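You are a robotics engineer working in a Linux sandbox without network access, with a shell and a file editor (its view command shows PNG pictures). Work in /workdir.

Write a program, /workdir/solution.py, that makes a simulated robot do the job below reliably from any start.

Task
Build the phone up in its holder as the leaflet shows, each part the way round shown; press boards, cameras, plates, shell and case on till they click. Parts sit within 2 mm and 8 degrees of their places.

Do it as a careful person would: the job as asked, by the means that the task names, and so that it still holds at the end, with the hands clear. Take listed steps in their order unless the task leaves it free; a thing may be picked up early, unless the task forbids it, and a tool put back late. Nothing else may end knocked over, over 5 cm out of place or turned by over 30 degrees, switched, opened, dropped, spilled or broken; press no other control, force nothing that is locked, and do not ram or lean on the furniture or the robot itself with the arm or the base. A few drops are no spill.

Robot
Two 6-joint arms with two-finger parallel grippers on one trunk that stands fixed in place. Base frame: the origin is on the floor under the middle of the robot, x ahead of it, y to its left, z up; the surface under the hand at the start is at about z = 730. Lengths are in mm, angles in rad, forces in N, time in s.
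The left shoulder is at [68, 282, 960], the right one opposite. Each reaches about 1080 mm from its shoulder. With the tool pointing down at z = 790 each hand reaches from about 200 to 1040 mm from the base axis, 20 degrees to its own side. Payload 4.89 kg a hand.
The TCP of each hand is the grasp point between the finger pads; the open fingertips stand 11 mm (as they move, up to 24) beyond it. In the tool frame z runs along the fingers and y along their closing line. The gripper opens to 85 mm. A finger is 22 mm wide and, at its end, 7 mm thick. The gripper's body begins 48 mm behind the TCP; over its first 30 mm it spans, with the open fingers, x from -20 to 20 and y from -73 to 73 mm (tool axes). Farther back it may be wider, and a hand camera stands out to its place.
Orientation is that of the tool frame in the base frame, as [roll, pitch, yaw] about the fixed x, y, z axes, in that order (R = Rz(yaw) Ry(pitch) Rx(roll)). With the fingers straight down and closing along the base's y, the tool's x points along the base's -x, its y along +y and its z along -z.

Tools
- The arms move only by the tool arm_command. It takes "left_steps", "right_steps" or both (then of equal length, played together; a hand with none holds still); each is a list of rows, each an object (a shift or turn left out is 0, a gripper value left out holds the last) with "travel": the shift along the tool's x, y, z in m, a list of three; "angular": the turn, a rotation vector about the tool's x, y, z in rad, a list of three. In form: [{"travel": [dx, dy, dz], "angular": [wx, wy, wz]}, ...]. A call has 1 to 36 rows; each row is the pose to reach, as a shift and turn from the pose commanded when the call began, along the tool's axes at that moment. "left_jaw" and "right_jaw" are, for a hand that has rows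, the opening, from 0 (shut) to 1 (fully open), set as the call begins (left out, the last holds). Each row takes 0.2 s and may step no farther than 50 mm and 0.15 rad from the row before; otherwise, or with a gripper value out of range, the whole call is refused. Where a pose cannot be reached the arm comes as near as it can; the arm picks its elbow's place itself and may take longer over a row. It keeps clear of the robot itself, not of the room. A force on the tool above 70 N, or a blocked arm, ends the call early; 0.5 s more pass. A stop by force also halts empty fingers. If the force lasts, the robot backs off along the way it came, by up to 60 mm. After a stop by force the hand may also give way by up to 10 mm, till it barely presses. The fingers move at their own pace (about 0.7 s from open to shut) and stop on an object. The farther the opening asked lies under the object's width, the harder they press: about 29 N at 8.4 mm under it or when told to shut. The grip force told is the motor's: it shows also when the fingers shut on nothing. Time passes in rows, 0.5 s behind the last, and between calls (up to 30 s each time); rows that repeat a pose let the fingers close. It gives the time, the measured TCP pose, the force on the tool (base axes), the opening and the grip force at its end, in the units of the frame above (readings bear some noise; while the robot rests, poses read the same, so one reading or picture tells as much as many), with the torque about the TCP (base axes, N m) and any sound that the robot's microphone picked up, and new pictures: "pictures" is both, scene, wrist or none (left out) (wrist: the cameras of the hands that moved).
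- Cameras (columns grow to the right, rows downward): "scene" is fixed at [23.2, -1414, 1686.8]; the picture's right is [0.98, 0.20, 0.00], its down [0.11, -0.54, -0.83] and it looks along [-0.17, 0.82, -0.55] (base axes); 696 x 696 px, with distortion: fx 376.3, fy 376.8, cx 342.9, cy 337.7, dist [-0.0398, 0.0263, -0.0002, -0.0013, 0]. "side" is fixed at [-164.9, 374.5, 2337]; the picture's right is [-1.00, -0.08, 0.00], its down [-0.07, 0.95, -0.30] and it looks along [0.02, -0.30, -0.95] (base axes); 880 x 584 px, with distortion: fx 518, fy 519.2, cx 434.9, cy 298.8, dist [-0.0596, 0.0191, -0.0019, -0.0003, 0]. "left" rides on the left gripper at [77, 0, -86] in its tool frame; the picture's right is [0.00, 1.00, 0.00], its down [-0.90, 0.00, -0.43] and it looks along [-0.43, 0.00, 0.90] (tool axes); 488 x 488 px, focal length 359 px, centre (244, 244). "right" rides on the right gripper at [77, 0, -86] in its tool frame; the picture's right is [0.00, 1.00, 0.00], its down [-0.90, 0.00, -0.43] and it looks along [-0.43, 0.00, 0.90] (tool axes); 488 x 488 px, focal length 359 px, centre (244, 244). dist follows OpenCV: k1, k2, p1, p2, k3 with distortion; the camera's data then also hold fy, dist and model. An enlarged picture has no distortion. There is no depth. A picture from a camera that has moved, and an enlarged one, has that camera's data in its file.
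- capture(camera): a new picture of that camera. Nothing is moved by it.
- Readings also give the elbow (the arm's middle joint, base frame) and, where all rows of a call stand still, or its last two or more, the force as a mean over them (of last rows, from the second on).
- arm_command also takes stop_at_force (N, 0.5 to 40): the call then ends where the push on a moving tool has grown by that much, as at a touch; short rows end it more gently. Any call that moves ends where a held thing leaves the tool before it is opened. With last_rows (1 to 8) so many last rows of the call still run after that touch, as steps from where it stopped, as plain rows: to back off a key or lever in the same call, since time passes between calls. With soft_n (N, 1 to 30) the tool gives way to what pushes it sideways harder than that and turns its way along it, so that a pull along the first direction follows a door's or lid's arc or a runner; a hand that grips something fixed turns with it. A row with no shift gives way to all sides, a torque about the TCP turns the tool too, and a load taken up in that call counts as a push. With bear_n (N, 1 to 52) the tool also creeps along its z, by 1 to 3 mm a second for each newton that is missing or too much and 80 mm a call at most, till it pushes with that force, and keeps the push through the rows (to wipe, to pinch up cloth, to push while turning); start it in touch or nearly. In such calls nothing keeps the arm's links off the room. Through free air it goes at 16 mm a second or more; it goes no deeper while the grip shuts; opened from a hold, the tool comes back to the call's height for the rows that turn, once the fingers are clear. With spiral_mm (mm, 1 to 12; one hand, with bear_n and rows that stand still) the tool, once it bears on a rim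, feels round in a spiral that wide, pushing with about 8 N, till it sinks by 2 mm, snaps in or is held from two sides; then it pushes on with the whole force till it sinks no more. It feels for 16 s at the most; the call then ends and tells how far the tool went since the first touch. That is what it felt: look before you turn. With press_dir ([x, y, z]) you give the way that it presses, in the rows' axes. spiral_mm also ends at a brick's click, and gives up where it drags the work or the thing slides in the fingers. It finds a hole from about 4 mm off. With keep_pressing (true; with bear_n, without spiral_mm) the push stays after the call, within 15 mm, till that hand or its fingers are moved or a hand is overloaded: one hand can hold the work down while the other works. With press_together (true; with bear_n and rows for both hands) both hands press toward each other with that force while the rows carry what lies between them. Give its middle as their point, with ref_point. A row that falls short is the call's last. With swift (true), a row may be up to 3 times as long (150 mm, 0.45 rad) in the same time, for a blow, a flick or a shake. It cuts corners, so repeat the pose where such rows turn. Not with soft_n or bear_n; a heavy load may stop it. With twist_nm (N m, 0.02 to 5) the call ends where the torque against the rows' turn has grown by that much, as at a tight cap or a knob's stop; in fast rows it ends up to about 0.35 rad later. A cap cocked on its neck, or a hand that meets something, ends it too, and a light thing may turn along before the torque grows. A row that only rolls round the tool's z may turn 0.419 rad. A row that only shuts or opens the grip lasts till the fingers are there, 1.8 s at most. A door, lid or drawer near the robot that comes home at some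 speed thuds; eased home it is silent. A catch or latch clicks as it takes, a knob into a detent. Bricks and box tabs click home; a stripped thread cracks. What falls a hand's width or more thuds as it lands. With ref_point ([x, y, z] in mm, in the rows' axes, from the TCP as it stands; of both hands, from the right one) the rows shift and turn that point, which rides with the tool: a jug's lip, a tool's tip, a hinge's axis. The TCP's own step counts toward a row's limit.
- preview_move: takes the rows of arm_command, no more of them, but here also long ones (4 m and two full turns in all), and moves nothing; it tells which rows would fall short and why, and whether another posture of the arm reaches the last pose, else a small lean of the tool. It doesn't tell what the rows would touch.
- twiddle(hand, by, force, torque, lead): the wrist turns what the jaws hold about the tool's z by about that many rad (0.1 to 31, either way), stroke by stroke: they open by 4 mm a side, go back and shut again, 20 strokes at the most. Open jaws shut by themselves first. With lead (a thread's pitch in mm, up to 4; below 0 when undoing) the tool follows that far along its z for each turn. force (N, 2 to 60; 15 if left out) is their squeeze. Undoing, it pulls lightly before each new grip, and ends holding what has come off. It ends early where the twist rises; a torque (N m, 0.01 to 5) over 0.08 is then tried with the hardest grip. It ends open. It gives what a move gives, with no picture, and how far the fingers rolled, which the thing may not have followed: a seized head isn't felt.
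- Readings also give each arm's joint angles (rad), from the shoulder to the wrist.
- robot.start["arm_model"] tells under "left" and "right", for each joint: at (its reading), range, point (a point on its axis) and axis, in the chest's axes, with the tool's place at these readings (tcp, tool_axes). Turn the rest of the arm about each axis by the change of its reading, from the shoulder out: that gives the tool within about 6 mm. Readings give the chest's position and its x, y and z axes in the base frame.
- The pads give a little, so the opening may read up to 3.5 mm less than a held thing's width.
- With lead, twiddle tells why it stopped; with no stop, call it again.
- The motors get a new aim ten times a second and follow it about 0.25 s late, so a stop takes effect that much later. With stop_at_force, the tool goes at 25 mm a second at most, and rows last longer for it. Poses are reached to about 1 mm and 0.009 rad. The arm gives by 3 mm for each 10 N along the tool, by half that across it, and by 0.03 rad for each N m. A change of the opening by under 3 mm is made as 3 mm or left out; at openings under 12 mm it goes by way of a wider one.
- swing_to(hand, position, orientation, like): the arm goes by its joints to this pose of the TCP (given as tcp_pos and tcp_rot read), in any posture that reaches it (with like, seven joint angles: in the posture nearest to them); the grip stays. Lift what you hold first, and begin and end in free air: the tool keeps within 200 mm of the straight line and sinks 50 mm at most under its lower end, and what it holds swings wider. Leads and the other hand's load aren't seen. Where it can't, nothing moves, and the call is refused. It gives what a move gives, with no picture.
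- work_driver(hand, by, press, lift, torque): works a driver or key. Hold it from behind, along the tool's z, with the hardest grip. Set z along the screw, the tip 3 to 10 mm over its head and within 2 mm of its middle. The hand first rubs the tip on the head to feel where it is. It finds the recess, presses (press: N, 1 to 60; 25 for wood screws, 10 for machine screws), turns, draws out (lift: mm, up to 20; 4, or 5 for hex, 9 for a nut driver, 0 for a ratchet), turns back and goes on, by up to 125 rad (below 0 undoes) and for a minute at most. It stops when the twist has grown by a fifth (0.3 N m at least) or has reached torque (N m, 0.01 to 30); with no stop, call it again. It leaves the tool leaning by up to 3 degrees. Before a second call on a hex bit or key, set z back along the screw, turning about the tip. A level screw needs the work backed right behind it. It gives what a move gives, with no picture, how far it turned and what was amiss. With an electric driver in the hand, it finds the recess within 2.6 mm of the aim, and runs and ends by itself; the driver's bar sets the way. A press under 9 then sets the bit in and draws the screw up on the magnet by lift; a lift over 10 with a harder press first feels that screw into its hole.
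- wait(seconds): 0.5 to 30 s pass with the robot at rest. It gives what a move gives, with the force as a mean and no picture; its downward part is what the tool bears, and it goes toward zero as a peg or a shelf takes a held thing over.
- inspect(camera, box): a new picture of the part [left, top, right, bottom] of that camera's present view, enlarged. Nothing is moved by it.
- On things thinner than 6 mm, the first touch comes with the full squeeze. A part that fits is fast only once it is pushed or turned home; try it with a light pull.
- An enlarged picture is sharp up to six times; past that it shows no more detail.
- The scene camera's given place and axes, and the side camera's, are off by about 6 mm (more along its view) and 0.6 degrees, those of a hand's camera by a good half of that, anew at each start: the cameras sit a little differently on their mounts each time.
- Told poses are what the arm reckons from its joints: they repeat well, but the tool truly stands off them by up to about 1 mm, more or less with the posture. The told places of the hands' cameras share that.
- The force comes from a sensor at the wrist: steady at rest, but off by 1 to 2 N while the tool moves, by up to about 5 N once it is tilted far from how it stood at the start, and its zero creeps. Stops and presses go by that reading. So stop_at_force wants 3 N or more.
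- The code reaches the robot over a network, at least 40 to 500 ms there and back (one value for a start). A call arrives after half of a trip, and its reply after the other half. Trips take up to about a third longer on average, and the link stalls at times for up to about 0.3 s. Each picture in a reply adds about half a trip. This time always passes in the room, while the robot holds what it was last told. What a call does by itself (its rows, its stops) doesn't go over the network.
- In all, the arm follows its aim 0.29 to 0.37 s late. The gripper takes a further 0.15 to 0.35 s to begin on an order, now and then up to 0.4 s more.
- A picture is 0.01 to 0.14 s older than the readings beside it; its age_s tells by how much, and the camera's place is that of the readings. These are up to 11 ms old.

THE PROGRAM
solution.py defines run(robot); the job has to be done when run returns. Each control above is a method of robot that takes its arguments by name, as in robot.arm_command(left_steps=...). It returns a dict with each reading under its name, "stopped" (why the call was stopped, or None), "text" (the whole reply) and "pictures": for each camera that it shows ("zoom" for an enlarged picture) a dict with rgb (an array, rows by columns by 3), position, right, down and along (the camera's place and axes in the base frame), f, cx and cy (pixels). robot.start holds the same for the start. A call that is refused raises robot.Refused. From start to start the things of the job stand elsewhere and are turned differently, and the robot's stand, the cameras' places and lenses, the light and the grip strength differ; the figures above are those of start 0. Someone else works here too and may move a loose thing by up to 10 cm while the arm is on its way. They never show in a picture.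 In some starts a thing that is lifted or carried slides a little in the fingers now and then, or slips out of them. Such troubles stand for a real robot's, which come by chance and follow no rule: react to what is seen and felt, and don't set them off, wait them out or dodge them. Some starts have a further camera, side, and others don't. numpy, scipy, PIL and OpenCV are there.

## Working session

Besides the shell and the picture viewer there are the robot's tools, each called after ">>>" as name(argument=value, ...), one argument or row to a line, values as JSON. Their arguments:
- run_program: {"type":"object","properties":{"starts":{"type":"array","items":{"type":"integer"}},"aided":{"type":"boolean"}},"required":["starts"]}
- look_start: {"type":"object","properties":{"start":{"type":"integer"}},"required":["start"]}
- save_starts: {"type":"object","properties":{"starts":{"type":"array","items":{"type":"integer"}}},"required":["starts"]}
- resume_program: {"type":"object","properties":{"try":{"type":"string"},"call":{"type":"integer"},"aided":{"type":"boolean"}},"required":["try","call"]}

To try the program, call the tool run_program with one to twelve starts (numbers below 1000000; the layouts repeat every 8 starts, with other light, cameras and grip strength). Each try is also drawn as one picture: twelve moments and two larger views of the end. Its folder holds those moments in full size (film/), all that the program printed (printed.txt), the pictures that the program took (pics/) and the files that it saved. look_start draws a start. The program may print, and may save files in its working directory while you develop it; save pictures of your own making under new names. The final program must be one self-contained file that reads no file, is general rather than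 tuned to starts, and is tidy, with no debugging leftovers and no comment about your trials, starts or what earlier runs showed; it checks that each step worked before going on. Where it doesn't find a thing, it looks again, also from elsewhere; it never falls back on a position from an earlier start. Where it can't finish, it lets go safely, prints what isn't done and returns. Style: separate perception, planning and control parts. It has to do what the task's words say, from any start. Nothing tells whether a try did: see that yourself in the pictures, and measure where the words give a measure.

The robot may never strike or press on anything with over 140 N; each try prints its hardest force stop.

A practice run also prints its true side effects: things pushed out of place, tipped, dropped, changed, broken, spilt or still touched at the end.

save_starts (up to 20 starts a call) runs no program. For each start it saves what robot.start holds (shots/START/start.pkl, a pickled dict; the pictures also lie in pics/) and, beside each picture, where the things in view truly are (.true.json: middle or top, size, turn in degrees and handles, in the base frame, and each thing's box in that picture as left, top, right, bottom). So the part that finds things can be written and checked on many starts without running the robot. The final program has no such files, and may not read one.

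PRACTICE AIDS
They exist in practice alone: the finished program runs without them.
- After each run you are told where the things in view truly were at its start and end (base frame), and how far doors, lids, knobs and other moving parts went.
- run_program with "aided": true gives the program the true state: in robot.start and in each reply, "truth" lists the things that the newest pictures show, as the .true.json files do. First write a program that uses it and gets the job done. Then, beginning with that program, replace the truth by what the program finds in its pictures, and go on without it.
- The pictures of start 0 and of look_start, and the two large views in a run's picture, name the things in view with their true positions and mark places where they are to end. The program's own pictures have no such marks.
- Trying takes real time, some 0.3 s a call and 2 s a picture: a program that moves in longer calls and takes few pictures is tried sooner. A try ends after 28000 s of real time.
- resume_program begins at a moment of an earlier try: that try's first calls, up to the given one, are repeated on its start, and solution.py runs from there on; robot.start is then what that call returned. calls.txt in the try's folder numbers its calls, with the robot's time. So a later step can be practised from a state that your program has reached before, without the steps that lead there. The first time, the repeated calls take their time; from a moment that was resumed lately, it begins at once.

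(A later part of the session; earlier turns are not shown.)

View /workdir/pics/m0.png

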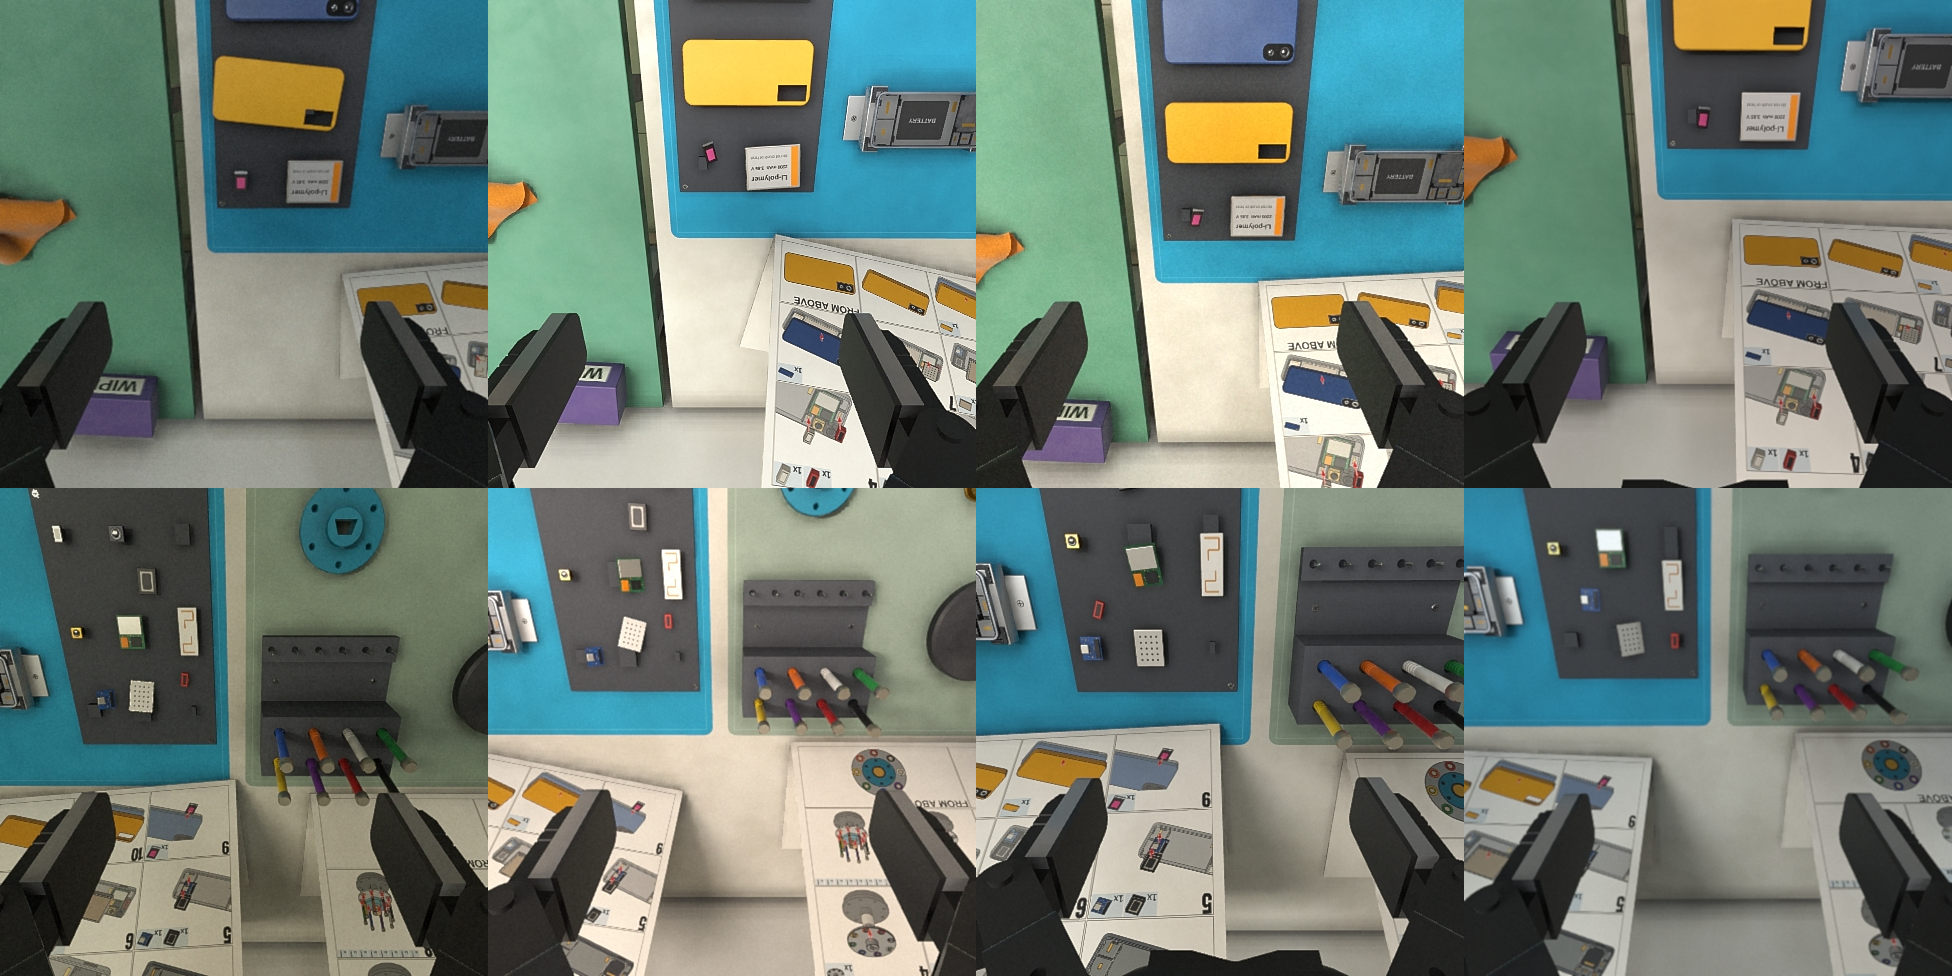

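View /workdir/pics/m1.png

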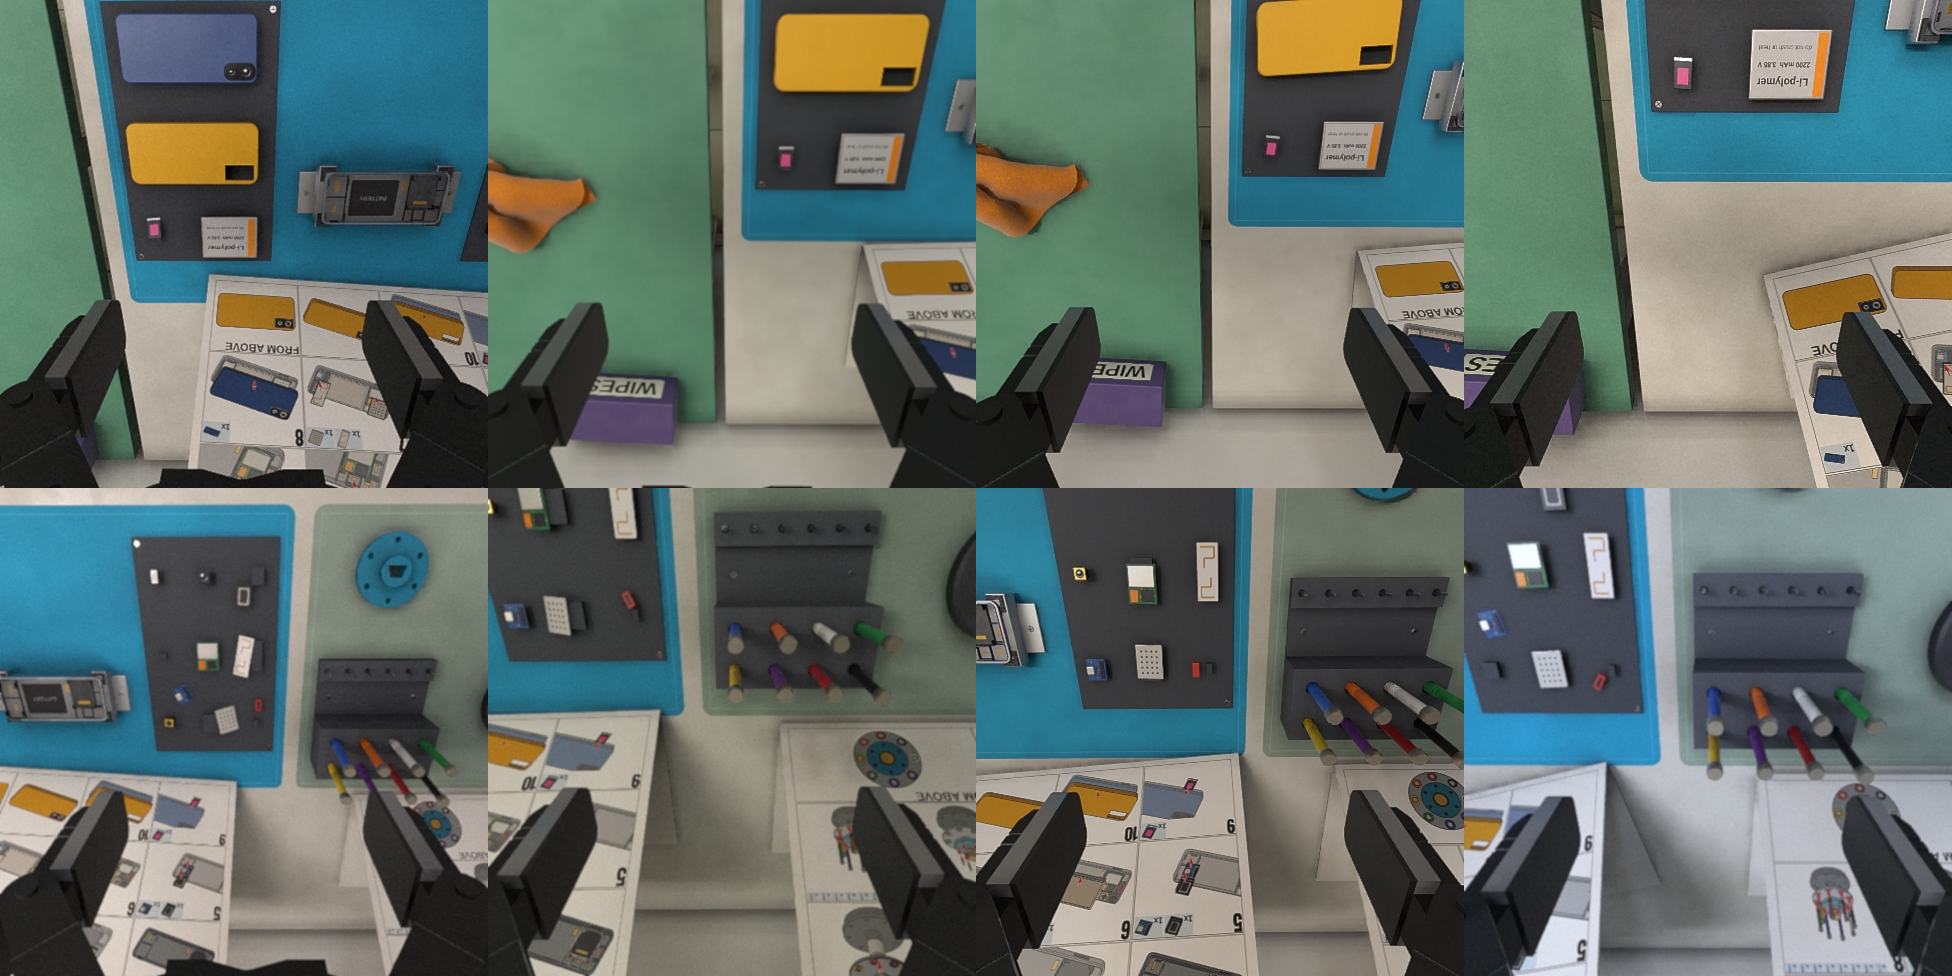

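```bash
cd /workdir; python3 -c "
import json
for i in range(16):
    t=json.load(open(f'shots/{i}/pics/000_side.true.json'))['things']
    print('start',i)
    if i>8: t=t[:2]
    for x in t:
        if x['name']!='precision driver': print('   ',x['name'],x['centre'],x['size'],x['yaw'],x['tilt'],x['foot_top_z'], {k:v for k,v in x.items() if k not in ('name','centre','size','yaw','tilt','foot_top_z','box')} or '')
"
```

```text
start 0
    vibration motor [440.0, 140.0, 743.0] [7.0, 14.0, 6.0] -90.0 0 [740.0, 746.0] 
    earpiece [583.0, 247.0, 736.0] [7.0, 15.0, 5.0] -97.0 0 [733.0, 738.0] 
    loudspeaker [481.0, 217.0, 736.0] [19.0, 25.0, 6.0] -92.0 0 [733.0, 739.0] 
    lithium battery [630.0, -165.0, 743.0] [63.0, 51.0, 6.0] -90.0 0 [740.0, 746.0] 
    sim carrier [630.0, -250.0, 741.0] [15.0, 23.0, 2.0] -90.0 0 [740.0, 742.0] 
    main board [530.0, 195.0, 741.0] [26.0, 34.0, 3.0] -90.0 0 [740.0, 743.0] 
    board shield [602.0, 197.0, 739.0] [26.0, 34.0, 1.0] -95.0 18 [733.0, 745.0] 
    large camera [440.0, 195.0, 744.0] [14.0, 14.0, 7.0] -90.0 0 [740.0, 747.0] 
    small camera [530.0, 140.0, 743.0] [10.0, 10.0, 7.0] -90.0 0 [740.0, 747.0] 
    charging board [606.0, 156.0, 739.0] [19.0, 22.0, 4.0] -92.0 24 [733.0, 744.0] 
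    antenna plate [530.0, 255.0, 741.0] [19.0, 49.0, 1.0] -90.0 0 [740.0, 741.0] 
    rear shell [440.0, -200.0, 743.0] [128.0, 57.0, 6.0] -90.0 0 [740.0, 746.0] 
    bumper case [536.0, -212.0, 745.0] [132.0, 61.0, 11.0] -96.0 0 [740.0, 751.0] 
start 1
    earpiece [579.0, 247.0, 736.0] [7.0, 15.0, 5.0] -91.0 0 [733.0, 738.0] 
    loudspeaker [476.0, 223.0, 736.0] [19.0, 25.0, 6.0] -93.0 0 [733.0, 739.0] 
    lithium battery [633.0, -168.0, 743.0] [63.0, 51.0, 6.0] -86.0 0 [740.0, 746.0] 
    sim carrier [618.0, -241.0, 738.0] [15.0, 23.0, 2.0] -76.0 35 [733.0, 743.0] 
    main board [530.0, 210.0, 740.0] [26.0, 34.0, 3.0] -89.0 24 [733.0, 746.0] 
    board shield [594.0, 203.0, 738.0] [26.0, 34.0, 1.0] -105.0 14 [733.0, 743.0] 
    small camera [530.0, 140.0, 743.0] [10.0, 10.0, 7.0] -90.0 0 [740.0, 747.0] 
    charging board [621.0, 156.0, 739.0] [19.0, 22.0, 4.0] -90.0 24 [733.0, 744.0] 
    antenna plate [530.0, 255.0, 741.0] [19.0, 49.0, 1.0] -90.0 0 [740.0, 741.0] 
    rear shell [440.0, -200.0, 743.0] [128.0, 57.0, 6.0] -90.0 0 [740.0, 746.0] 
    bumper case [535.0, -200.0, 745.0] [132.0, 61.0, 11.0] -90.0 0 [740.0, 751.0] 
start 2
    earpiece [585.0, 151.0, 736.0] [7.0, 15.0, 5.0] -110.0 0 [733.0, 738.0] 
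    loudspeaker [480.0, 189.0, 736.0] [19.0, 25.0, 6.0] -81.0 0 [733.0, 739.0] 
    lithium battery [630.0, -165.0, 743.0] [63.0, 51.0, 6.0] -90.0 0 [740.0, 746.0] 
    sim carrier [634.0, -238.0, 737.0] [15.0, 23.0, 2.0] -104.0 30 [733.0, 742.0] 
    main board [549.0, 197.0, 740.0] [26.0, 34.0, 3.0] -84.0 17 [733.0, 746.0] 
    board shield [620.0, 195.0, 741.0] [26.0, 34.0, 1.0] -90.0 0 [740.0, 741.0] 
    large camera [440.0, 195.0, 744.0] [14.0, 14.0, 7.0] -90.0 0 [740.0, 747.0] 
    small camera [530.0, 140.0, 743.0] [10.0, 10.0, 7.0] -90.0 0 [740.0, 747.0] 
    charging board [620.0, 140.0, 742.0] [19.0, 22.0, 4.0] -90.0 0 [740.0, 744.0] 
    antenna plate [549.0, 255.0, 741.0] [19.0, 49.0, 1.0] -90.0 0 [740.0, 741.0] 
    rear shell [440.0, -200.0, 743.0] [128.0, 57.0, 6.0] -90.0 0 [740.0, 746.0] 
    bumper case [535.0, -200.0, 745.0] [132.0, 61.0, 11.0] -90.0 0 [740.0, 751.0] 
start 3
    earpiece [620.0, 255.0, 743.0] [7.0, 15.0, 5.0] -90.0 0 [740.0, 745.0] 
    loudspeaker [434.0, 238.0, 736.0] [19.0, 25.0, 6.0] -90.0 0 [733.0, 739.0] 
    lithium battery [630.0, -165.0, 743.0] [63.0, 51.0, 6.0] -90.0 0 [740.0, 746.0] 
    sim carrier [632.0, -238.0, 737.0] [15.0, 23.0, 2.0] -99.0 30 [733.0, 742.0] 
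    main board [530.0, 195.0, 741.0] [26.0, 34.0, 3.0] -90.0 0 [740.0, 743.0] 
    board shield [619.0, 206.0, 740.0] [26.0, 34.0, 1.0] -86.0 28 [733.0, 747.0] 
    large camera [440.0, 195.0, 744.0] [14.0, 14.0, 7.0] -90.0 0 [740.0, 747.0] 
    small camera [530.0, 140.0, 743.0] [10.0, 10.0, 7.0] -90.0 0 [740.0, 747.0] 
    charging board [579.0, 166.0, 735.0] [19.0, 22.0, 4.0] -93.0 0 [733.0, 737.0] 
    antenna plate [565.0, 255.0, 738.0] [19.0, 49.0, 1.0] -90.0 10 [733.0, 743.0] 
    rear shell [440.0, -200.0, 743.0] [128.0, 57.0, 6.0] -90.0 0 [740.0, 746.0] 
    bumper case [535.0, -200.0, 745.0] [132.0, 61.0, 11.0] -90.0 0 [740.0, 751.0] 
start 4
    vibration motor [440.0, 140.0, 743.0] [7.0, 14.0, 6.0] -90.0 0 [740.0, 746.0] 
    earpiece [595.0, 258.0, 736.0] [7.0, 15.0, 5.0] -86.0 0 [733.0, 738.0] 
    loudspeaker [461.0, 239.0, 736.0] [19.0, 25.0, 6.0] -93.0 0 [733.0, 739.0] 
    lithium battery [630.0, -165.0, 743.0] [63.0, 51.0, 6.0] -90.0 0 [740.0, 746.0] 
    sim carrier [620.0, -252.0, 740.0] [15.0, 23.0, 2.0] -85.0 29 [733.0, 746.0] 
    main board [530.0, 195.0, 741.0] [26.0, 34.0, 3.0] -90.0 0 [740.0, 743.0] 
    board shield [616.0, 216.0, 738.0] [26.0, 34.0, 1.0] -79.0 18 [733.0, 742.0] 
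    large camera [440.0, 195.0, 744.0] [14.0, 14.0, 7.0] -90.0 0 [740.0, 747.0] 
    small camera [617.0, 140.0, 743.0] [10.0, 10.0, 7.0] -95.0 0 [740.0, 747.0] 
    charging board [582.0, 159.0, 735.0] [19.0, 22.0, 4.0] -64.0 0 [733.0, 737.0] 
    antenna plate [531.0, 239.0, 738.0] [19.0, 49.0, 1.0] -100.0 18 [733.0, 742.0] 
    rear shell [440.0, -200.0, 743.0] [128.0, 57.0, 6.0] -90.0 0 [740.0, 746.0] 
    bumper case [535.0, -200.0, 745.0] [132.0, 61.0, 11.0] -90.0 0 [740.0, 751.0] 
    phone chassis [580.0, 0.0, 755.0] [128.0, 57.0, 10.0] -90.0 0 [750.0, 760.0] 
start 5
    earpiece [607.0, 250.0, 738.0] [7.0, 15.0, 5.0] -61.0 20 [733.0, 743.0] 
    loudspeaker [475.0, 192.0, 736.0] [19.0, 25.0, 6.0] -97.0 0 [733.0, 739.0] 
    lithium battery [630.0, -165.0, 743.0] [63.0, 51.0, 6.0] -90.0 0 [740.0, 746.0] 
    sim carrier [630.0, -250.0, 741.0] [15.0, 23.0, 2.0] -90.0 0 [740.0, 742.0] 
    main board [530.0, 177.0, 739.0] [26.0, 34.0, 3.0] -91.0 20 [733.0, 745.0] 
    board shield [620.0, 179.0, 738.0] [26.0, 34.0, 1.0] -94.0 20 [733.0, 744.0] 
    small camera [530.0, 140.0, 743.0] [10.0, 10.0, 7.0] -90.0 0 [740.0, 747.0] 
    charging board [620.0, 140.0, 742.0] [19.0, 22.0, 4.0] -90.0 0 [740.0, 744.0] 
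    antenna plate [530.0, 255.0, 741.0] [19.0, 49.0, 1.0] -90.0 0 [740.0, 741.0] 
    rear shell [440.0, -200.0, 743.0] [128.0, 57.0, 6.0] -90.0 0 [740.0, 746.0] 
    bumper case [535.0, -200.0, 745.0] [132.0, 61.0, 11.0] -90.0 0 [740.0, 751.0] 
start 6
    earpiece [622.0, 241.0, 736.0] [7.0, 15.0, 5.0] 91.0 180 [733.0, 738.0] 
    loudspeaker [445.0, 239.0, 736.0] [19.0, 25.0, 6.0] -91.0 0 [733.0, 739.0] 
    lithium battery [630.0, -165.0, 743.0] [63.0, 51.0, 6.0] -90.0 0 [740.0, 746.0] 
    sim carrier [632.0, -249.0, 741.0] [15.0, 23.0, 2.0] -95.0 0 [740.0, 742.0] 
    main board [539.0, 194.0, 741.0] [26.0, 34.0, 3.0] -91.0 0 [740.0, 743.0] 
    board shield [612.0, 195.0, 741.0] [26.0, 34.0, 1.0] -91.0 0 [740.0, 741.0] 
    small camera [530.0, 140.0, 743.0] [10.0, 10.0, 7.0] -90.0 0 [740.0, 747.0] 
    charging board [620.0, 140.0, 742.0] [19.0, 22.0, 4.0] -90.0 0 [740.0, 744.0] 
    antenna plate [530.0, 255.0, 741.0] [19.0, 49.0, 1.0] -90.0 0 [740.0, 741.0] 
    rear shell [440.0, -200.0, 743.0] [128.0, 57.0, 6.0] -90.0 0 [740.0, 746.0] 
    bumper case [528.0, -204.0, 745.0] [132.0, 61.0, 11.0] -86.0 0 [740.0, 751.0] 
start 7
    earpiece [631.0, 241.0, 736.0] [7.0, 15.0, 5.0] -119.0 0 [733.0, 738.0] 
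    loudspeaker [477.0, 224.0, 736.0] [19.0, 25.0, 6.0] -88.0 0 [733.0, 739.0] 
    lithium battery [630.0, -165.0, 743.0] [63.0, 51.0, 6.0] -90.0 0 [740.0, 746.0] 
    sim carrier [636.0, -251.0, 741.0] [15.0, 23.0, 2.0] -93.0 0 [740.0, 742.0] 
    main board [529.0, 195.0, 741.0] [26.0, 34.0, 3.0] -88.0 0 [740.0, 743.0] 
    board shield [618.0, 197.0, 741.0] [26.0, 34.0, 1.0] -87.0 0 [740.0, 741.0] 
    small camera [530.0, 140.0, 743.0] [10.0, 10.0, 7.0] -90.0 0 [740.0, 747.0] 
    charging board [578.0, 149.0, 735.0] [19.0, 22.0, 4.0] -80.0 0 [733.0, 737.0] 
    antenna plate [530.0, 255.0, 741.0] [19.0, 49.0, 1.0] -90.0 0 [740.0, 741.0] 
    rear shell [440.0, -200.0, 743.0] [128.0, 57.0, 6.0] -90.0 0 [740.0, 746.0] 
    bumper case [541.0, -203.0, 745.0] [132.0, 61.0, 11.0] -93.0 0 [740.0, 751.0] 
start 8
    earpiece [583.0, 247.0, 736.0] [7.0, 15.0, 5.0] -97.0 0 [733.0, 738.0] 
    loudspeaker [481.0, 217.0, 736.0] [19.0, 25.0, 6.0] -92.0 0 [733.0, 739.0] 
    lithium battery [630.0, -165.0, 743.0] [63.0, 51.0, 6.0] -90.0 0 [740.0, 746.0] 
    sim carrier [630.0, -250.0, 741.0] [15.0, 23.0, 2.0] -90.0 0 [740.0, 742.0] 
    main board [530.0, 195.0, 741.0] [26.0, 34.0, 3.0] -90.0 0 [740.0, 743.0] 
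    board shield [602.0, 197.0, 739.0] [26.0, 34.0, 1.0] -95.0 18 [733.0, 745.0] 
    large camera [440.0, 195.0, 744.0] [14.0, 14.0, 7.0] -90.0 0 [740.0, 747.0] 
    small camera [530.0, 140.0, 743.0] [10.0, 10.0, 7.0] -90.0 0 [740.0, 747.0] 
    charging board [606.0, 156.0, 739.0] [19.0, 22.0, 4.0] -92.0 24 [733.0, 744.0] 
    antenna plate [530.0, 255.0, 741.0] [19.0, 49.0, 1.0] -90.0 0 [740.0, 741.0] 
    rear shell [440.0, -200.0, 743.0] [128.0, 57.0, 6.0] -90.0 0 [740.0, 746.0] 
    bumper case [536.0, -212.0, 745.0] [132.0, 61.0, 11.0] -96.0 0 [740.0, 751.0] 
start 9
    vibration motor [440.0, 140.0, 743.0] [7.0, 14.0, 6.0] -90.0 0 [740.0, 746.0] 
    earpiece [579.0, 247.0, 736.0] [7.0, 15.0, 5.0] -91.0 0 [733.0, 738.0] 
start 10
    vibration motor [440.0, 140.0, 743.0] [7.0, 14.0, 6.0] -90.0 0 [740.0, 746.0] 
    earpiece [585.0, 151.0, 736.0] [7.0, 15.0, 5.0] -110.0 0 [733.0, 738.0] 
start 11
    earpiece [620.0, 255.0, 743.0] [7.0, 15.0, 5.0] -90.0 0 [740.0, 745.0] 
    loudspeaker [434.0, 238.0, 736.0] [19.0, 25.0, 6.0] -90.0 0 [733.0, 739.0] 
start 12
    earpiece [595.0, 258.0, 736.0] [7.0, 15.0, 5.0] -86.0 0 [733.0, 738.0] 
    loudspeaker [461.0, 239.0, 736.0] [19.0, 25.0, 6.0] -93.0 0 [733.0, 739.0] 
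start 13
    earpiece [607.0, 250.0, 738.0] [7.0, 15.0, 5.0] -61.0 20 [733.0, 743.0] 
    loudspeaker [475.0, 192.0, 736.0] [19.0, 25.0, 6.0] -97.0 0 [733.0, 739.0] 
start 14
    vibration motor [440.0, 140.0, 743.0] [7.0, 14.0, 6.0] -90.0 0 [740.0, 746.0] 
    earpiece [622.0, 241.0, 736.0] [7.0, 15.0, 5.0] 91.0 180 [733.0, 738.0] 
start 15
    earpiece [631.0, 241.0, 736.0] [7.0, 15.0, 5.0] -119.0 0 [733.0, 738.0] 
    lithium battery [630.0, -165.0, 743.0] [63.0, 51.0, 6.0] -90.0 0 [740.0, 746.0] 
```

```bash
mkdir -p /workdir/dev && cd /workdir && cat > dev/base.py <<'EOF'
import numpy as np, pickle, time
from scipy.spatial.transform import Rotation as Rot
from PIL import Image

DOWN = np.diag([-1.0, 1.0, -1.0])
CAM_AT = np.array([77.0, 0, -86.0])
def rz(a): return Rot.from_euler('z', a).as_matrix()
def ry(a): return Rot.from_euler('y', a).as_matrix()
def rx(a): return Rot.from_euler('x', a).as_matrix()
rad = np.radians

class Arm:
    def __init__(s, robot, side):
        s.robot, s.side = robot, side
        s.take(robot.start); s.sync()
    def take(s, r):
        s.r = r
        s.p = np.array(r[s.side + '_tcp_pos'], float)
        s.R = Rot.from_euler('xyz', r[s.side + '_tcp_rot']).as_matrix()
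        s.f = np.array(r[s.side + '_contact_force'], float)
        s.opening = r[s.side + '_opening']
    def sync(s):
        s.cp, s.cR = s.p.copy(), s.R.copy()
    def rows(s, poses):
        return [dict(travel=list(map(float, s.cR.T @ (p - s.cp) / 1000)), angular=list(map(float, Rot.from_matrix(s.cR.T @ R).as_rotvec()))) for p, R in poses]
    def line(s, p0, R0, p, R, step=45, turn=0.13):
        w = Rot.from_matrix(R0.T @ R).as_rotvec()
        n = int(max(1, np.ceil(np.linalg.norm(p - p0) / step), np.ceil(np.linalg.norm(w) / turn)))
        return [(p0 + (p - p0) * k / n, R0 @ Rot.from_rotvec(w * k / n).as_matrix()) for k in range(1, n + 1)]
    def play(s, poses, jaw=None, **kw):
        while poses:
            part, poses = poses[:36], poses[36:]
            a = {s.side + '_steps': s.rows(part)}
            if jaw is not None: a[s.side + '_jaw'] = float(np.clip(jaw / 85, 0, 1))
            r = s.robot.arm_command(**a, **kw)
            s.take(r)
            if r['stopped']:
                print('stopped:', r['stopped']); s.sync(); return r
            s.cp, s.cR = part[-1][0].copy(), part[-1][1].copy()
        return r
    def go(s, p=None, R=None, step=45, hold=0, **kw):
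        p = s.cp if p is None else np.array(p, float); R = s.cR if R is None else R
        return s.play(s.line(s.cp, s.cR, p, R, step) + [(p, R)] * hold, **kw)
    def cam_to(s, c, R, **kw):
        return s.go(np.array(c, float) - R @ CAM_AT, R, **kw)
    def snap(s, name, box=None):
        r = s.robot.capture(camera=s.side) if box is None else s.robot.inspect(camera=s.side, box=box)
        pic = r['pictures'][s.side if box is None else 'zoom']
        pickle.dump(dict(pic=pic, p=s.p, R=s.R, truth=r.get('truth')), open(name + '.pkl', 'wb'))
        return pic
EOF
cat > dev/e1.py <<'EOF'
def run(robot):
    L, Rr = Arm(robot, 'left'), Arm(robot, 'right')
    print(robot.start.get('truth'))
    # leaflet
    r = L.go([520, 60, 1050], ry(rad(-30)) @ DOWN, hold=1); print(r['text'])
    L.snap('leaf')
    t=time.time()
    for i, b in enumerate([[0,0,488,488],[0,0,244,244],[244,0,488,244],[0,150,244,394],[244,150,488,394]]):
        p = L.snap('z%d' % i, b); print({k:(v if k!='rgb' else v.shape) for k,v in p.items()})
    R = ry(rad(25.5)) @ DOWN
    r = L.cam_to([580, 0, 960], R, hold=1); print(r['text'])
    L.snap('ph')
    L.snap('ph1', [100,150,388,338])
    r = L.cam_to([530, 195, 1000], R, hold=1)
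    L.snap('lm')
    L.snap('lm1', [100,100,388,388])
EOF
cat dev/base.py dev/e1.py > solution.py
```

```text
(no output)
```

>>> run_program(
  starts=[0],
  aided=true,
)

```text
start 0: the program ran to its end; ended at 8 s after 13 calls; force stops 0; side effects: none; picture: runs/002_start0/film.png
truly, at the start (base frame, mm): vibration motor middle [440.0, 140.0, 743.0], turned -90.0 degrees; earpiece middle [583.0, 247.0, 736.0], turned -97.0 degrees; loudspeaker middle [481.0, 217.0, 736.0], turned -92.0 degrees; lithium battery middle [630.0, -165.0, 743.0], turned -90.0 degrees; sim carrier middle [630.0, -250.0, 741.0], turned -90.0 degrees; main board middle [530.0, 195.0, 741.0], turned -90.0 degrees; board shield middle [602.0, 197.0, 739.0], turned -95.0 degrees; large camera middle [440.0, 195.0, 744.0], turned -90.0 degrees; small camera middle [530.0, 140.0, 743.0], turned -90.0 degrees; charging board middle [606.0, 156.0, 739.0], turned -92.0 degrees; antenna plate middle [530.0, 255.0, 741.0], turned -90.0 degrees; rear shell middle [440.0, -200.0, 743.0], turned -90.0 degrees; bumper case middle [536.0, -212.0, 745.0], turned -96.0 degrees; precision driver middle [626.0, 351.0, 795.0], turned -90.0 degrees; precision driver middle [626.0, 387.0, 795.0], turned -90.0 degrees; precision driver middle [662.0, 351.0, 795.0], turned -90.0 degrees
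truly, at the end (base frame, mm): vibration motor middle [440.0, 140.0, 743.0], turned -90.0 degrees; earpiece middle [583.0, 247.0, 736.0], turned -97.0 degrees; loudspeaker middle [481.0, 217.0, 736.0], turned -92.0 degrees; lithium battery middle [630.0, -165.0, 743.0], turned -90.0 degrees; sim carrier middle [630.0, -250.0, 741.0], turned -90.0 degrees; main board middle [530.0, 195.0, 741.0], turned -90.0 degrees; board shield middle [602.0, 197.0, 739.0], turned -95.0 degrees; large camera middle [440.0, 195.0, 744.0], turned -90.0 degrees; small camera middle [530.0, 140.0, 743.0], turned -90.0 degrees; charging board middle [606.0, 156.0, 739.0], turned -92.0 degrees; antenna plate middle [530.0, 255.0, 741.0], turned -90.0 degrees; rear shell middle [440.0, -200.0, 743.0], turned -90.0 degrees; bumper case middle [536.0, -212.0, 745.0], turned -96.0 degrees; precision driver middle [626.0, 351.0, 795.0], turned -90.0 degrees; spare bit middle [548.0, 342.0, 748.0], turned -90.0 degrees; precision driver middle [626.0, 387.0, 795.0], turned -90.0 degrees
rce: [0.2, -0.1, -0.1]
right_ft_torque: [-0.01, -0.01, 0.0]
right_opening: 85.1
right_gripper_force: 0.1
right_joint angles: [0.068, 0.136, 0.0, 1.62, 1.754, 1.571, 0.068]
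right_elbow: [116.8, -409.1, 1380.8]
left joints allow a turn about the tool's z of: [3.491, -2.443]
chest position: [-0.0, -0.0, 960.0]
chest axes: [[1.0, 0.0, 0.0], [0.0, 1.0, 0.0], [0.0, 0.0, 1.0]]
{'position': array([ 409.3,   59.8, 1085.2]), 'right': array([-1.1e-03,  1.0e+00, -1.0e-04]), 'down': array([5.667e-01, 7.000e-04, 8.239e-01]), 'along': array([ 0.8239,  0.0009, -0.5667]), 'f': 358.7, 'cx': 244.0, 'cy': 244.0, 'age_s': 0.019, 'rgb': (488, 488, 3)}
{'position': array([ 409.3,   59.9, 1085.1]), 'right': array([-1.e-03,  1.e+00, -2.e-04]), 'down': array([5.667e-01, 7.000e-04, 8.239e-01]), 'along': array([ 8.239e-01,  8.000e-04, -5.667e-01]), 'f': 717.4, 'cx': 488.0, 'cy': 488.0, 'age_s': 0.035, 'rgb': (488, 488, 3)}
{'position': array([ 409.4,   59.9, 1085.1]), 'right': array([-9.e-04,  1.e+00, -2.e-04]), 'down': array([5.668e-01, 7.000e-04, 8.239e-01]), 'along': array([ 8.239e-01,  7.000e-04, -5.668e-01]), 'f': 717.4, 'cx': 0.0, 'cy': 488.0, 'age_s': 0.018, 'rgb': (488, 488, 3)}
{'position': array([ 409.4,   59.9, 1085.1]), 'right': array([-1.e-03,  1.e+00, -2.e-04]), 'down': array([5.668e-01, 7.000e-04, 8.238e-01]), 'along': array([ 8.238e-01,  7.000e-04, -5.668e-01]), 'f': 717.4, 'cx': 488.0, 'cy': 188.0, 'age_s': 0.034, 'rgb': (488, 488, 3)}
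{'position': array([ 409.4,   59.9, 1085.1]), 'right': array([-9.e-04,  1.e+00, -1.e-04]), 'down': array([5.668e-01, 6.000e-04, 8.238e-01]), 'along': array([ 8.238e-01,  8.000e-04, -5.668e-01]), 'f': 717.4, 'cx': 0.0, 'cy': 188.0, 'age_s': 0.017, 'rgb': (488, 488, 3)}
time: 5.6
left_tcp_pos: [612.3, 0.6, 849.1]
left_tcp_rot: [-3.14, -0.444, 3.138]
left_contact_force: [-1.2, -1.5, -1.4]
left_ft_torque: [0.16, -0.06, -0.09]
left_opening: 85.1
left_gripper_force: 0.0
left_joint angles: [0.396, 0.819, 0.0, 1.126, 1.531, 1.403, 0.358]
left_elbow: [344.1, 294.1, 1249.9]
right_tcp_pos: [592.4, -249.4, 1066.8]
right_tcp_rot: [-3.141, -0.002, -3.141]
right_contact_force: [0.3, 0.1, -0.1]
right_ft_torque: [-0.03, 0.05, 0.0]
right_opening: 85.1
right_gripper_force: 0.1
right_joint angles: [0.068, 0.136, 0.0, 1.62, 1.754, 1.571, 0.068]
right_elbow: [116.8, -409.1, 1380.8]
left joints allow a turn about the tool's z of: [3.316, -2.618]
chest position: [-0.0, -0.0, 960.0]
chest axes: [[1.0, -0.0001, 0.0001], [0.0001, 1.0, 0.0], [-0.0001, 0.0, 1.0]]
```

```bash
cd /workdir; ls -R runs/002_start0 | head -60; cat runs/002_start0/calls.txt; head -c 2500 runs/002_start0/printed.txt
```

```text
runs/002_start0:
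calls.txt
film
film.png
leaf.pkl
lm.pkl
lm1.pkl
ph.pkl
ph1.pkl
pics
printed.txt
solution.py
z0.pkl
z1.pkl
z2.pkl
z3.pkl
z4.pkl

runs/002_start0/film:
00_0s.png
01_0s.png
02_0s.png
03_6s.png
04_6s.png
05_6s.png
06_6s.png
07_6s.png
08_6s.png
09_8s.png
10_8s.png
11_8s.png

runs/002_start0/pics:
000_left.json
000_left.png
000_right.json
000_right.png
000_scene.json
000_scene.png
000_side.json
000_side.png
002_left.json
002_left.png
003_zoom.json
003_zoom.png
004_zoom.json
004_zoom.png
005_zoom.json
005_zoom.png
006_zoom.json
006_zoom.png
007_zoom.json
007_zoom.png
010_left.json
010_left.png
011_zoom.json
011_zoom.png
013_left.json
013_left.png
014_zoom.json
1 2.2 s arm_command
2 2.3 s capture
3 2.4 s inspect
4 2.6 s inspect
5 2.7 s inspect
6 2.9 s inspect
7 3.0 s inspect
8 5.6 s arm_command
9 5.7 s capture
10 5.9 s inspect
11 7.9 s arm_command
12 8.0 s capture
13 8.1 s inspect
[{'name': 'vibration motor', 'centre': [440.0, 140.0, 743.0], 'size': [7.0, 14.0, 6.0], 'yaw': -90.0, 'tilt': 0, 'foot_top_z': [740.0, 746.0]}, {'name': 'earpiece', 'centre': [583.0, 247.0, 736.0], 'size': [7.0, 15.0, 5.0], 'yaw': -97.0, 'tilt': 0, 'foot_top_z': [733.0, 738.0]}, {'name': 'loudspeaker', 'centre': [481.0, 217.0, 736.0], 'size': [19.0, 25.0, 6.0], 'yaw': -92.0, 'tilt': 0, 'foot_top_z': [733.0, 739.0]}, {'name': 'lithium battery', 'centre': [630.0, -165.0, 743.0], 'size': [63.0, 51.0, 6.0], 'yaw': -90.0, 'tilt': 0, 'foot_top_z': [740.0, 746.0]}, {'name': 'sim carrier', 'centre': [630.0, -250.0, 741.0], 'size': [15.0, 23.0, 2.0], 'yaw': -90.0, 'tilt': 0, 'foot_top_z': [740.0, 742.0]}, {'name': 'main board', 'centre': [530.0, 195.0, 741.0], 'size': [26.0, 34.0, 3.0], 'yaw': -90.0, 'tilt': 0, 'foot_top_z': [740.0, 743.0]}, {'name': 'board shield', 'centre': [602.0, 197.0, 739.0], 'size': [26.0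, 34.0, 1.0], 'yaw': -95.0, 'tilt': 18, 'foot_top_z': [733.0, 745.0]}, {'name': 'large camera', 'centre': [440.0, 195.0, 744.0], 'size': [14.0, 14.0, 7.0], 'yaw': -90.0, 'tilt': 0, 'foot_top_z': [740.0, 747.0]}, {'name': 'small camera', 'centre': [530.0, 140.0, 743.0], 'size': [10.0, 10.0, 7.0], 'yaw': -90.0, 'tilt': 0, 'foot_top_z': [740.0, 747.0]}, {'name': 'charging board', 'centre': [606.0, 156.0, 739.0], 'size': [19.0, 22.0, 4.0], 'yaw': -92.0, 'tilt': 24, 'foot_top_z': [733.0, 744.0]}, {'name': 'antenna plate', 'centre': [530.0, 255.0, 741.0], 'size': [19.0, 49.0, 1.0], 'yaw': -90.0, 'tilt': 0, 'foot_top_z': [740.0, 741.0]}, {'name': 'rear shell', 'centre': [440.0, -200.0, 743.0], 'size': [128.0, 57.0, 6.0], 'yaw': -90.0, 'tilt': 0, 'foot_top_z': [740.0, 746.0]}, {'name': 'bumper case', 'centre': [536.0, -212.0, 745.0], 'size': [132.0, 61.0, 11.0], 'yaw': -96.0, 'tilt': 0, 'foot_top_z': [740.0, 751.0]}, {'name': 'precision driver', 'centre': [626.0, 351.0, 795.0], 'size': [12.0, 12.0, 122.0], 'yaw': -90.0, 'tilt': 1, 'foot_top_z': [734.0, 856.0]}, {'name': 'precision driver', 'centre': [626.0, 387.0, 795.0], 'size': [12.0, 12.0, 122.0], 'yaw': -90.0, 'tilt': 1, 'foot_top_z': [734.0, 856.0]}, {'name': 'precision driver', 'centre': [662.0, 351.0, 795.0], 'size': [12.0, 12.0, 122.0], 'yaw': -90.0, 'tilt': 1, 'foot_top_z': [734.0, 856.0]}]
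time: 2.2
left_tcp_pos: [519.8, 59.7, 1050.5]
left_tcp_rot: [3.142, 0.522, -3.14]
left_contact_force: [1.1, 1.5, -1.0]
left_ft_torque: [-0.16, 0.09, -0.11]
left_opening: 85.1
left_gripper_force: 0.0
left_joint angles: [0
```

View /workdir/runs/002_start0/film.png

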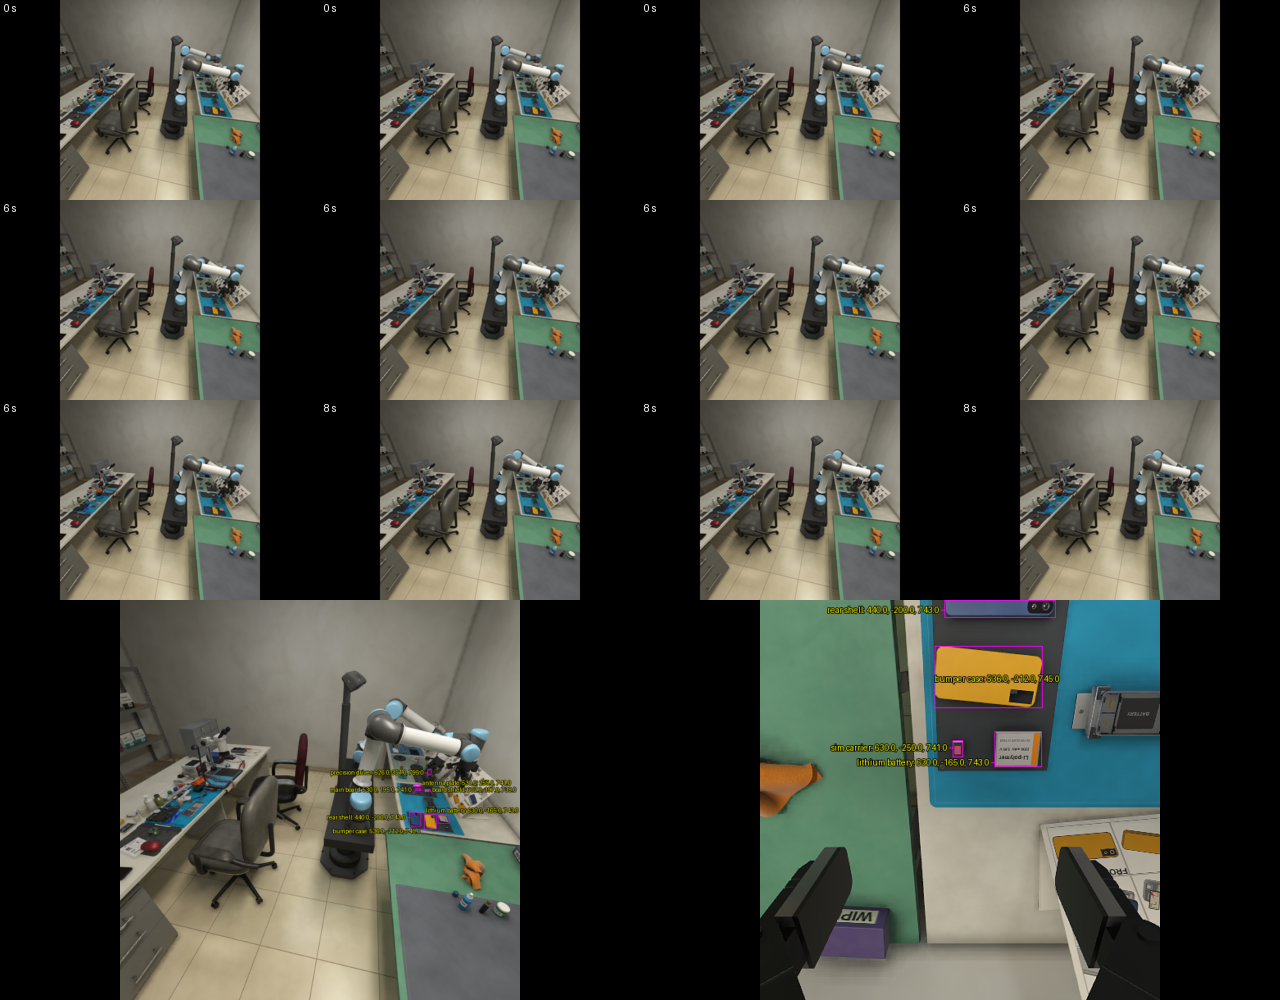

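```bash
cd /workdir; cat > dev/mont.py <<'EOF'
import sys
from PIL import Image, ImageDraw
import os
def mont(out, files, cols=3, rot=True, scale=1.0, label=True):
    ims=[]
    for f in files:
        im=Image.open(f).convert('RGB')
        if rot: im=im.rotate(180)
        if scale!=1: im=im.resize((int(im.width*scale),int(im.height*scale)),Image.LANCZOS)
        if label: ImageDraw.Draw(im).text((3,3),os.path.basename(f),fill=(255,255,0))
        ims.append(im)
    W=max(i.width for i in ims); H=max(i.height for i in ims)
    rows=(len(ims)+cols-1)//cols
    m=Image.new('RGB',(W*cols,H*rows))
    for k,i in enumerate(ims): m.paste(i,((k%cols)*W,(k//cols)*H))
    m.save(out)
if __name__=='__main__':
    mont(sys.argv[1], sys.argv[5:], int(sys.argv[2]), sys.argv[3]=='1', float(sys.argv[4]))
EOF
P=runs/002_start0/pics; python3 dev/mont.py pics/a.png 3 1 1 $P/002_left.png $P/007_zoom.png $P/006_zoom.png $P/010_left.png $P/011_zoom.png $P/014_zoom.png
```

```text
(no output)
```

View /workdir/pics/a.png

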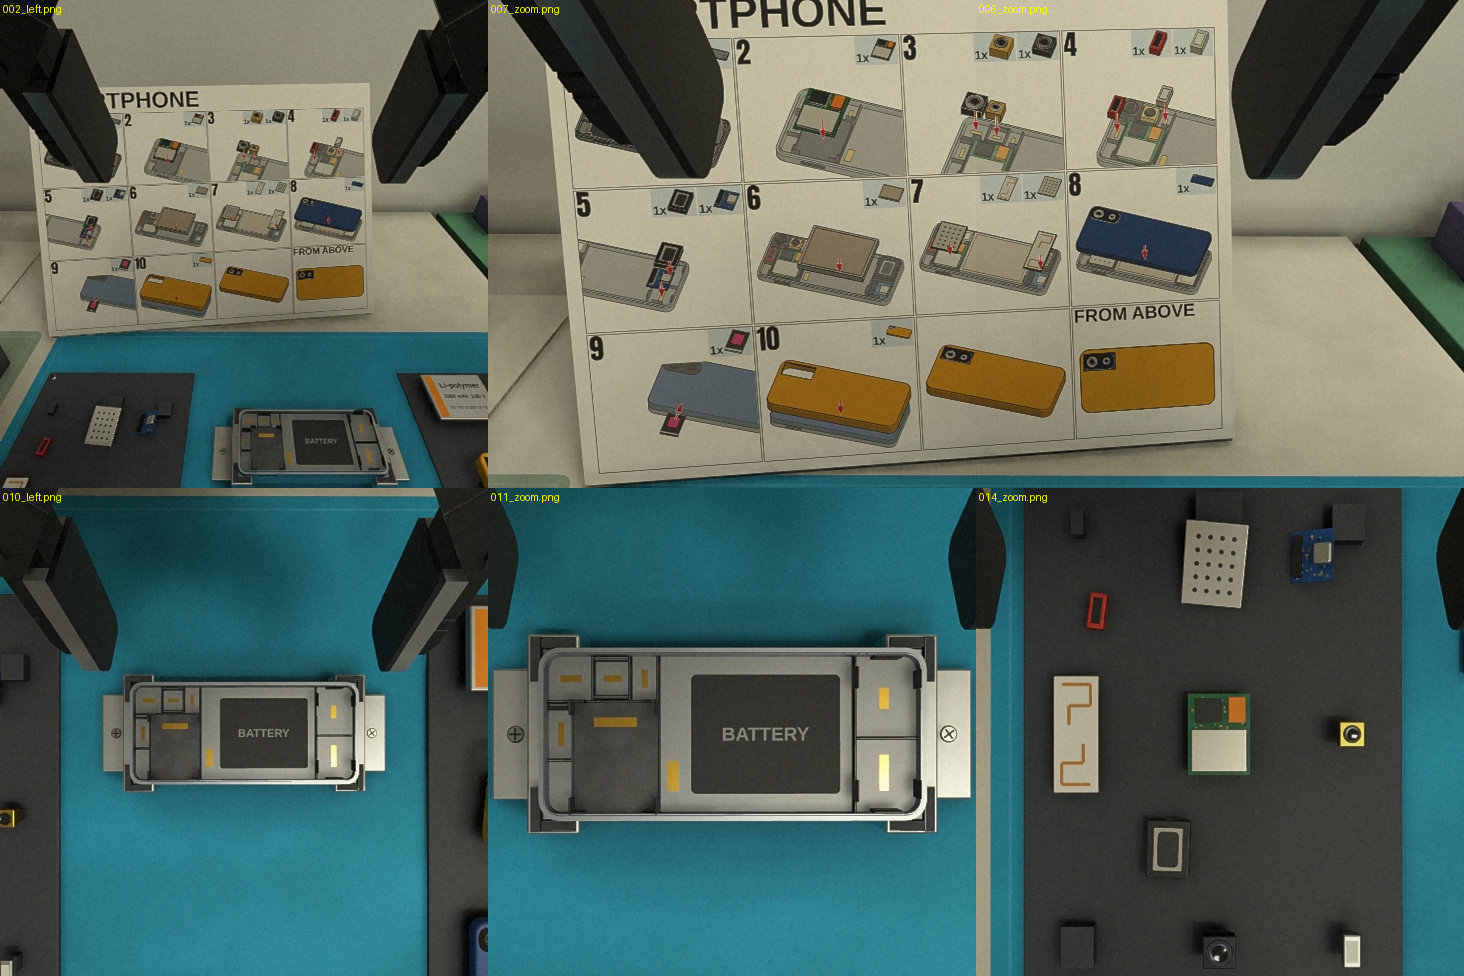

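```bash
cd /workdir; cat > dev/e2.py <<'EOF'
def project(pic, P):
    d = np.asarray(P, float) - pic['position']
    z = d @ pic['along']
    return np.array([pic['cx'] + pic['f'] * (d @ pic['right']) / z, pic['cy'] + pic['f'] * (d @ pic['down']) / z])
def zoom_at(A, pic, P, name, half=41):
    u, v = project(pic, P)
    u = np.clip(u, half, 488 - half); v = np.clip(v, half, 488 - half)
    return A.snap(name, [int(u - half), int(v - half), int(u + half), int(v + half)])
def run(robot):
    L, Rr = Arm(robot, 'left'), Arm(robot, 'right')
    r = L.go([520, 60, 1110], ry(rad(-40)) @ DOWN, hold=1)
    pic = L.snap('leaf')
    r = L.go([520, 60, 1050], ry(rad(-30)) @ DOWN, hold=1)
    # panels (upside-down picture coordinates)
    cs = [(85,150),(168,147),(250,145),(328,143),(88,222),(170,220),(250,216),(328,212),(95,297),(175,291),(253,286),(331,282)]
    for i,(u,v) in enumerate(cs):
        u, v = 488-u, 488-v
        L.snap('p%d' % i, [u-44, v-44, u+44, v+44])
    r = L.go([520, 130, 1050], ry(rad(-30)) @ DOWN, hold=1)
    L.snap('p1b', [488-150-50, 488-150-50, 488-150+50, 488-150+50])
    R = ry(rad(25.5)) @ DOWN
    r = L.cam_to([580, 0, 930], R, hold=1)
    pic = L.snap('ph')
    for y in (45, 15, -15, -45):
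        zoom_at(L, pic, [580, y, 755], 'ph%d' % y, 70)
    for nm, P in dict(main=[530,195,743], big=[440,195,747], small=[530,140,747], vib=[440,140,746], ant=[530,255,741], spk=[481,217,739], ear=[583,247,738], shield=[602,197,739], chg=[606,156,739]).items():
        L.cam_to([P[0], P[1], 930], R, hold=1)
        zoom_at(L, L.r and dict(pic, position=L.p + L.R @ CAM_AT), P, nm, 55 if nm == 'ant' else 41)
EOF
cat dev/base.py dev/e2.py > solution.py
```

```text
(no output)
```

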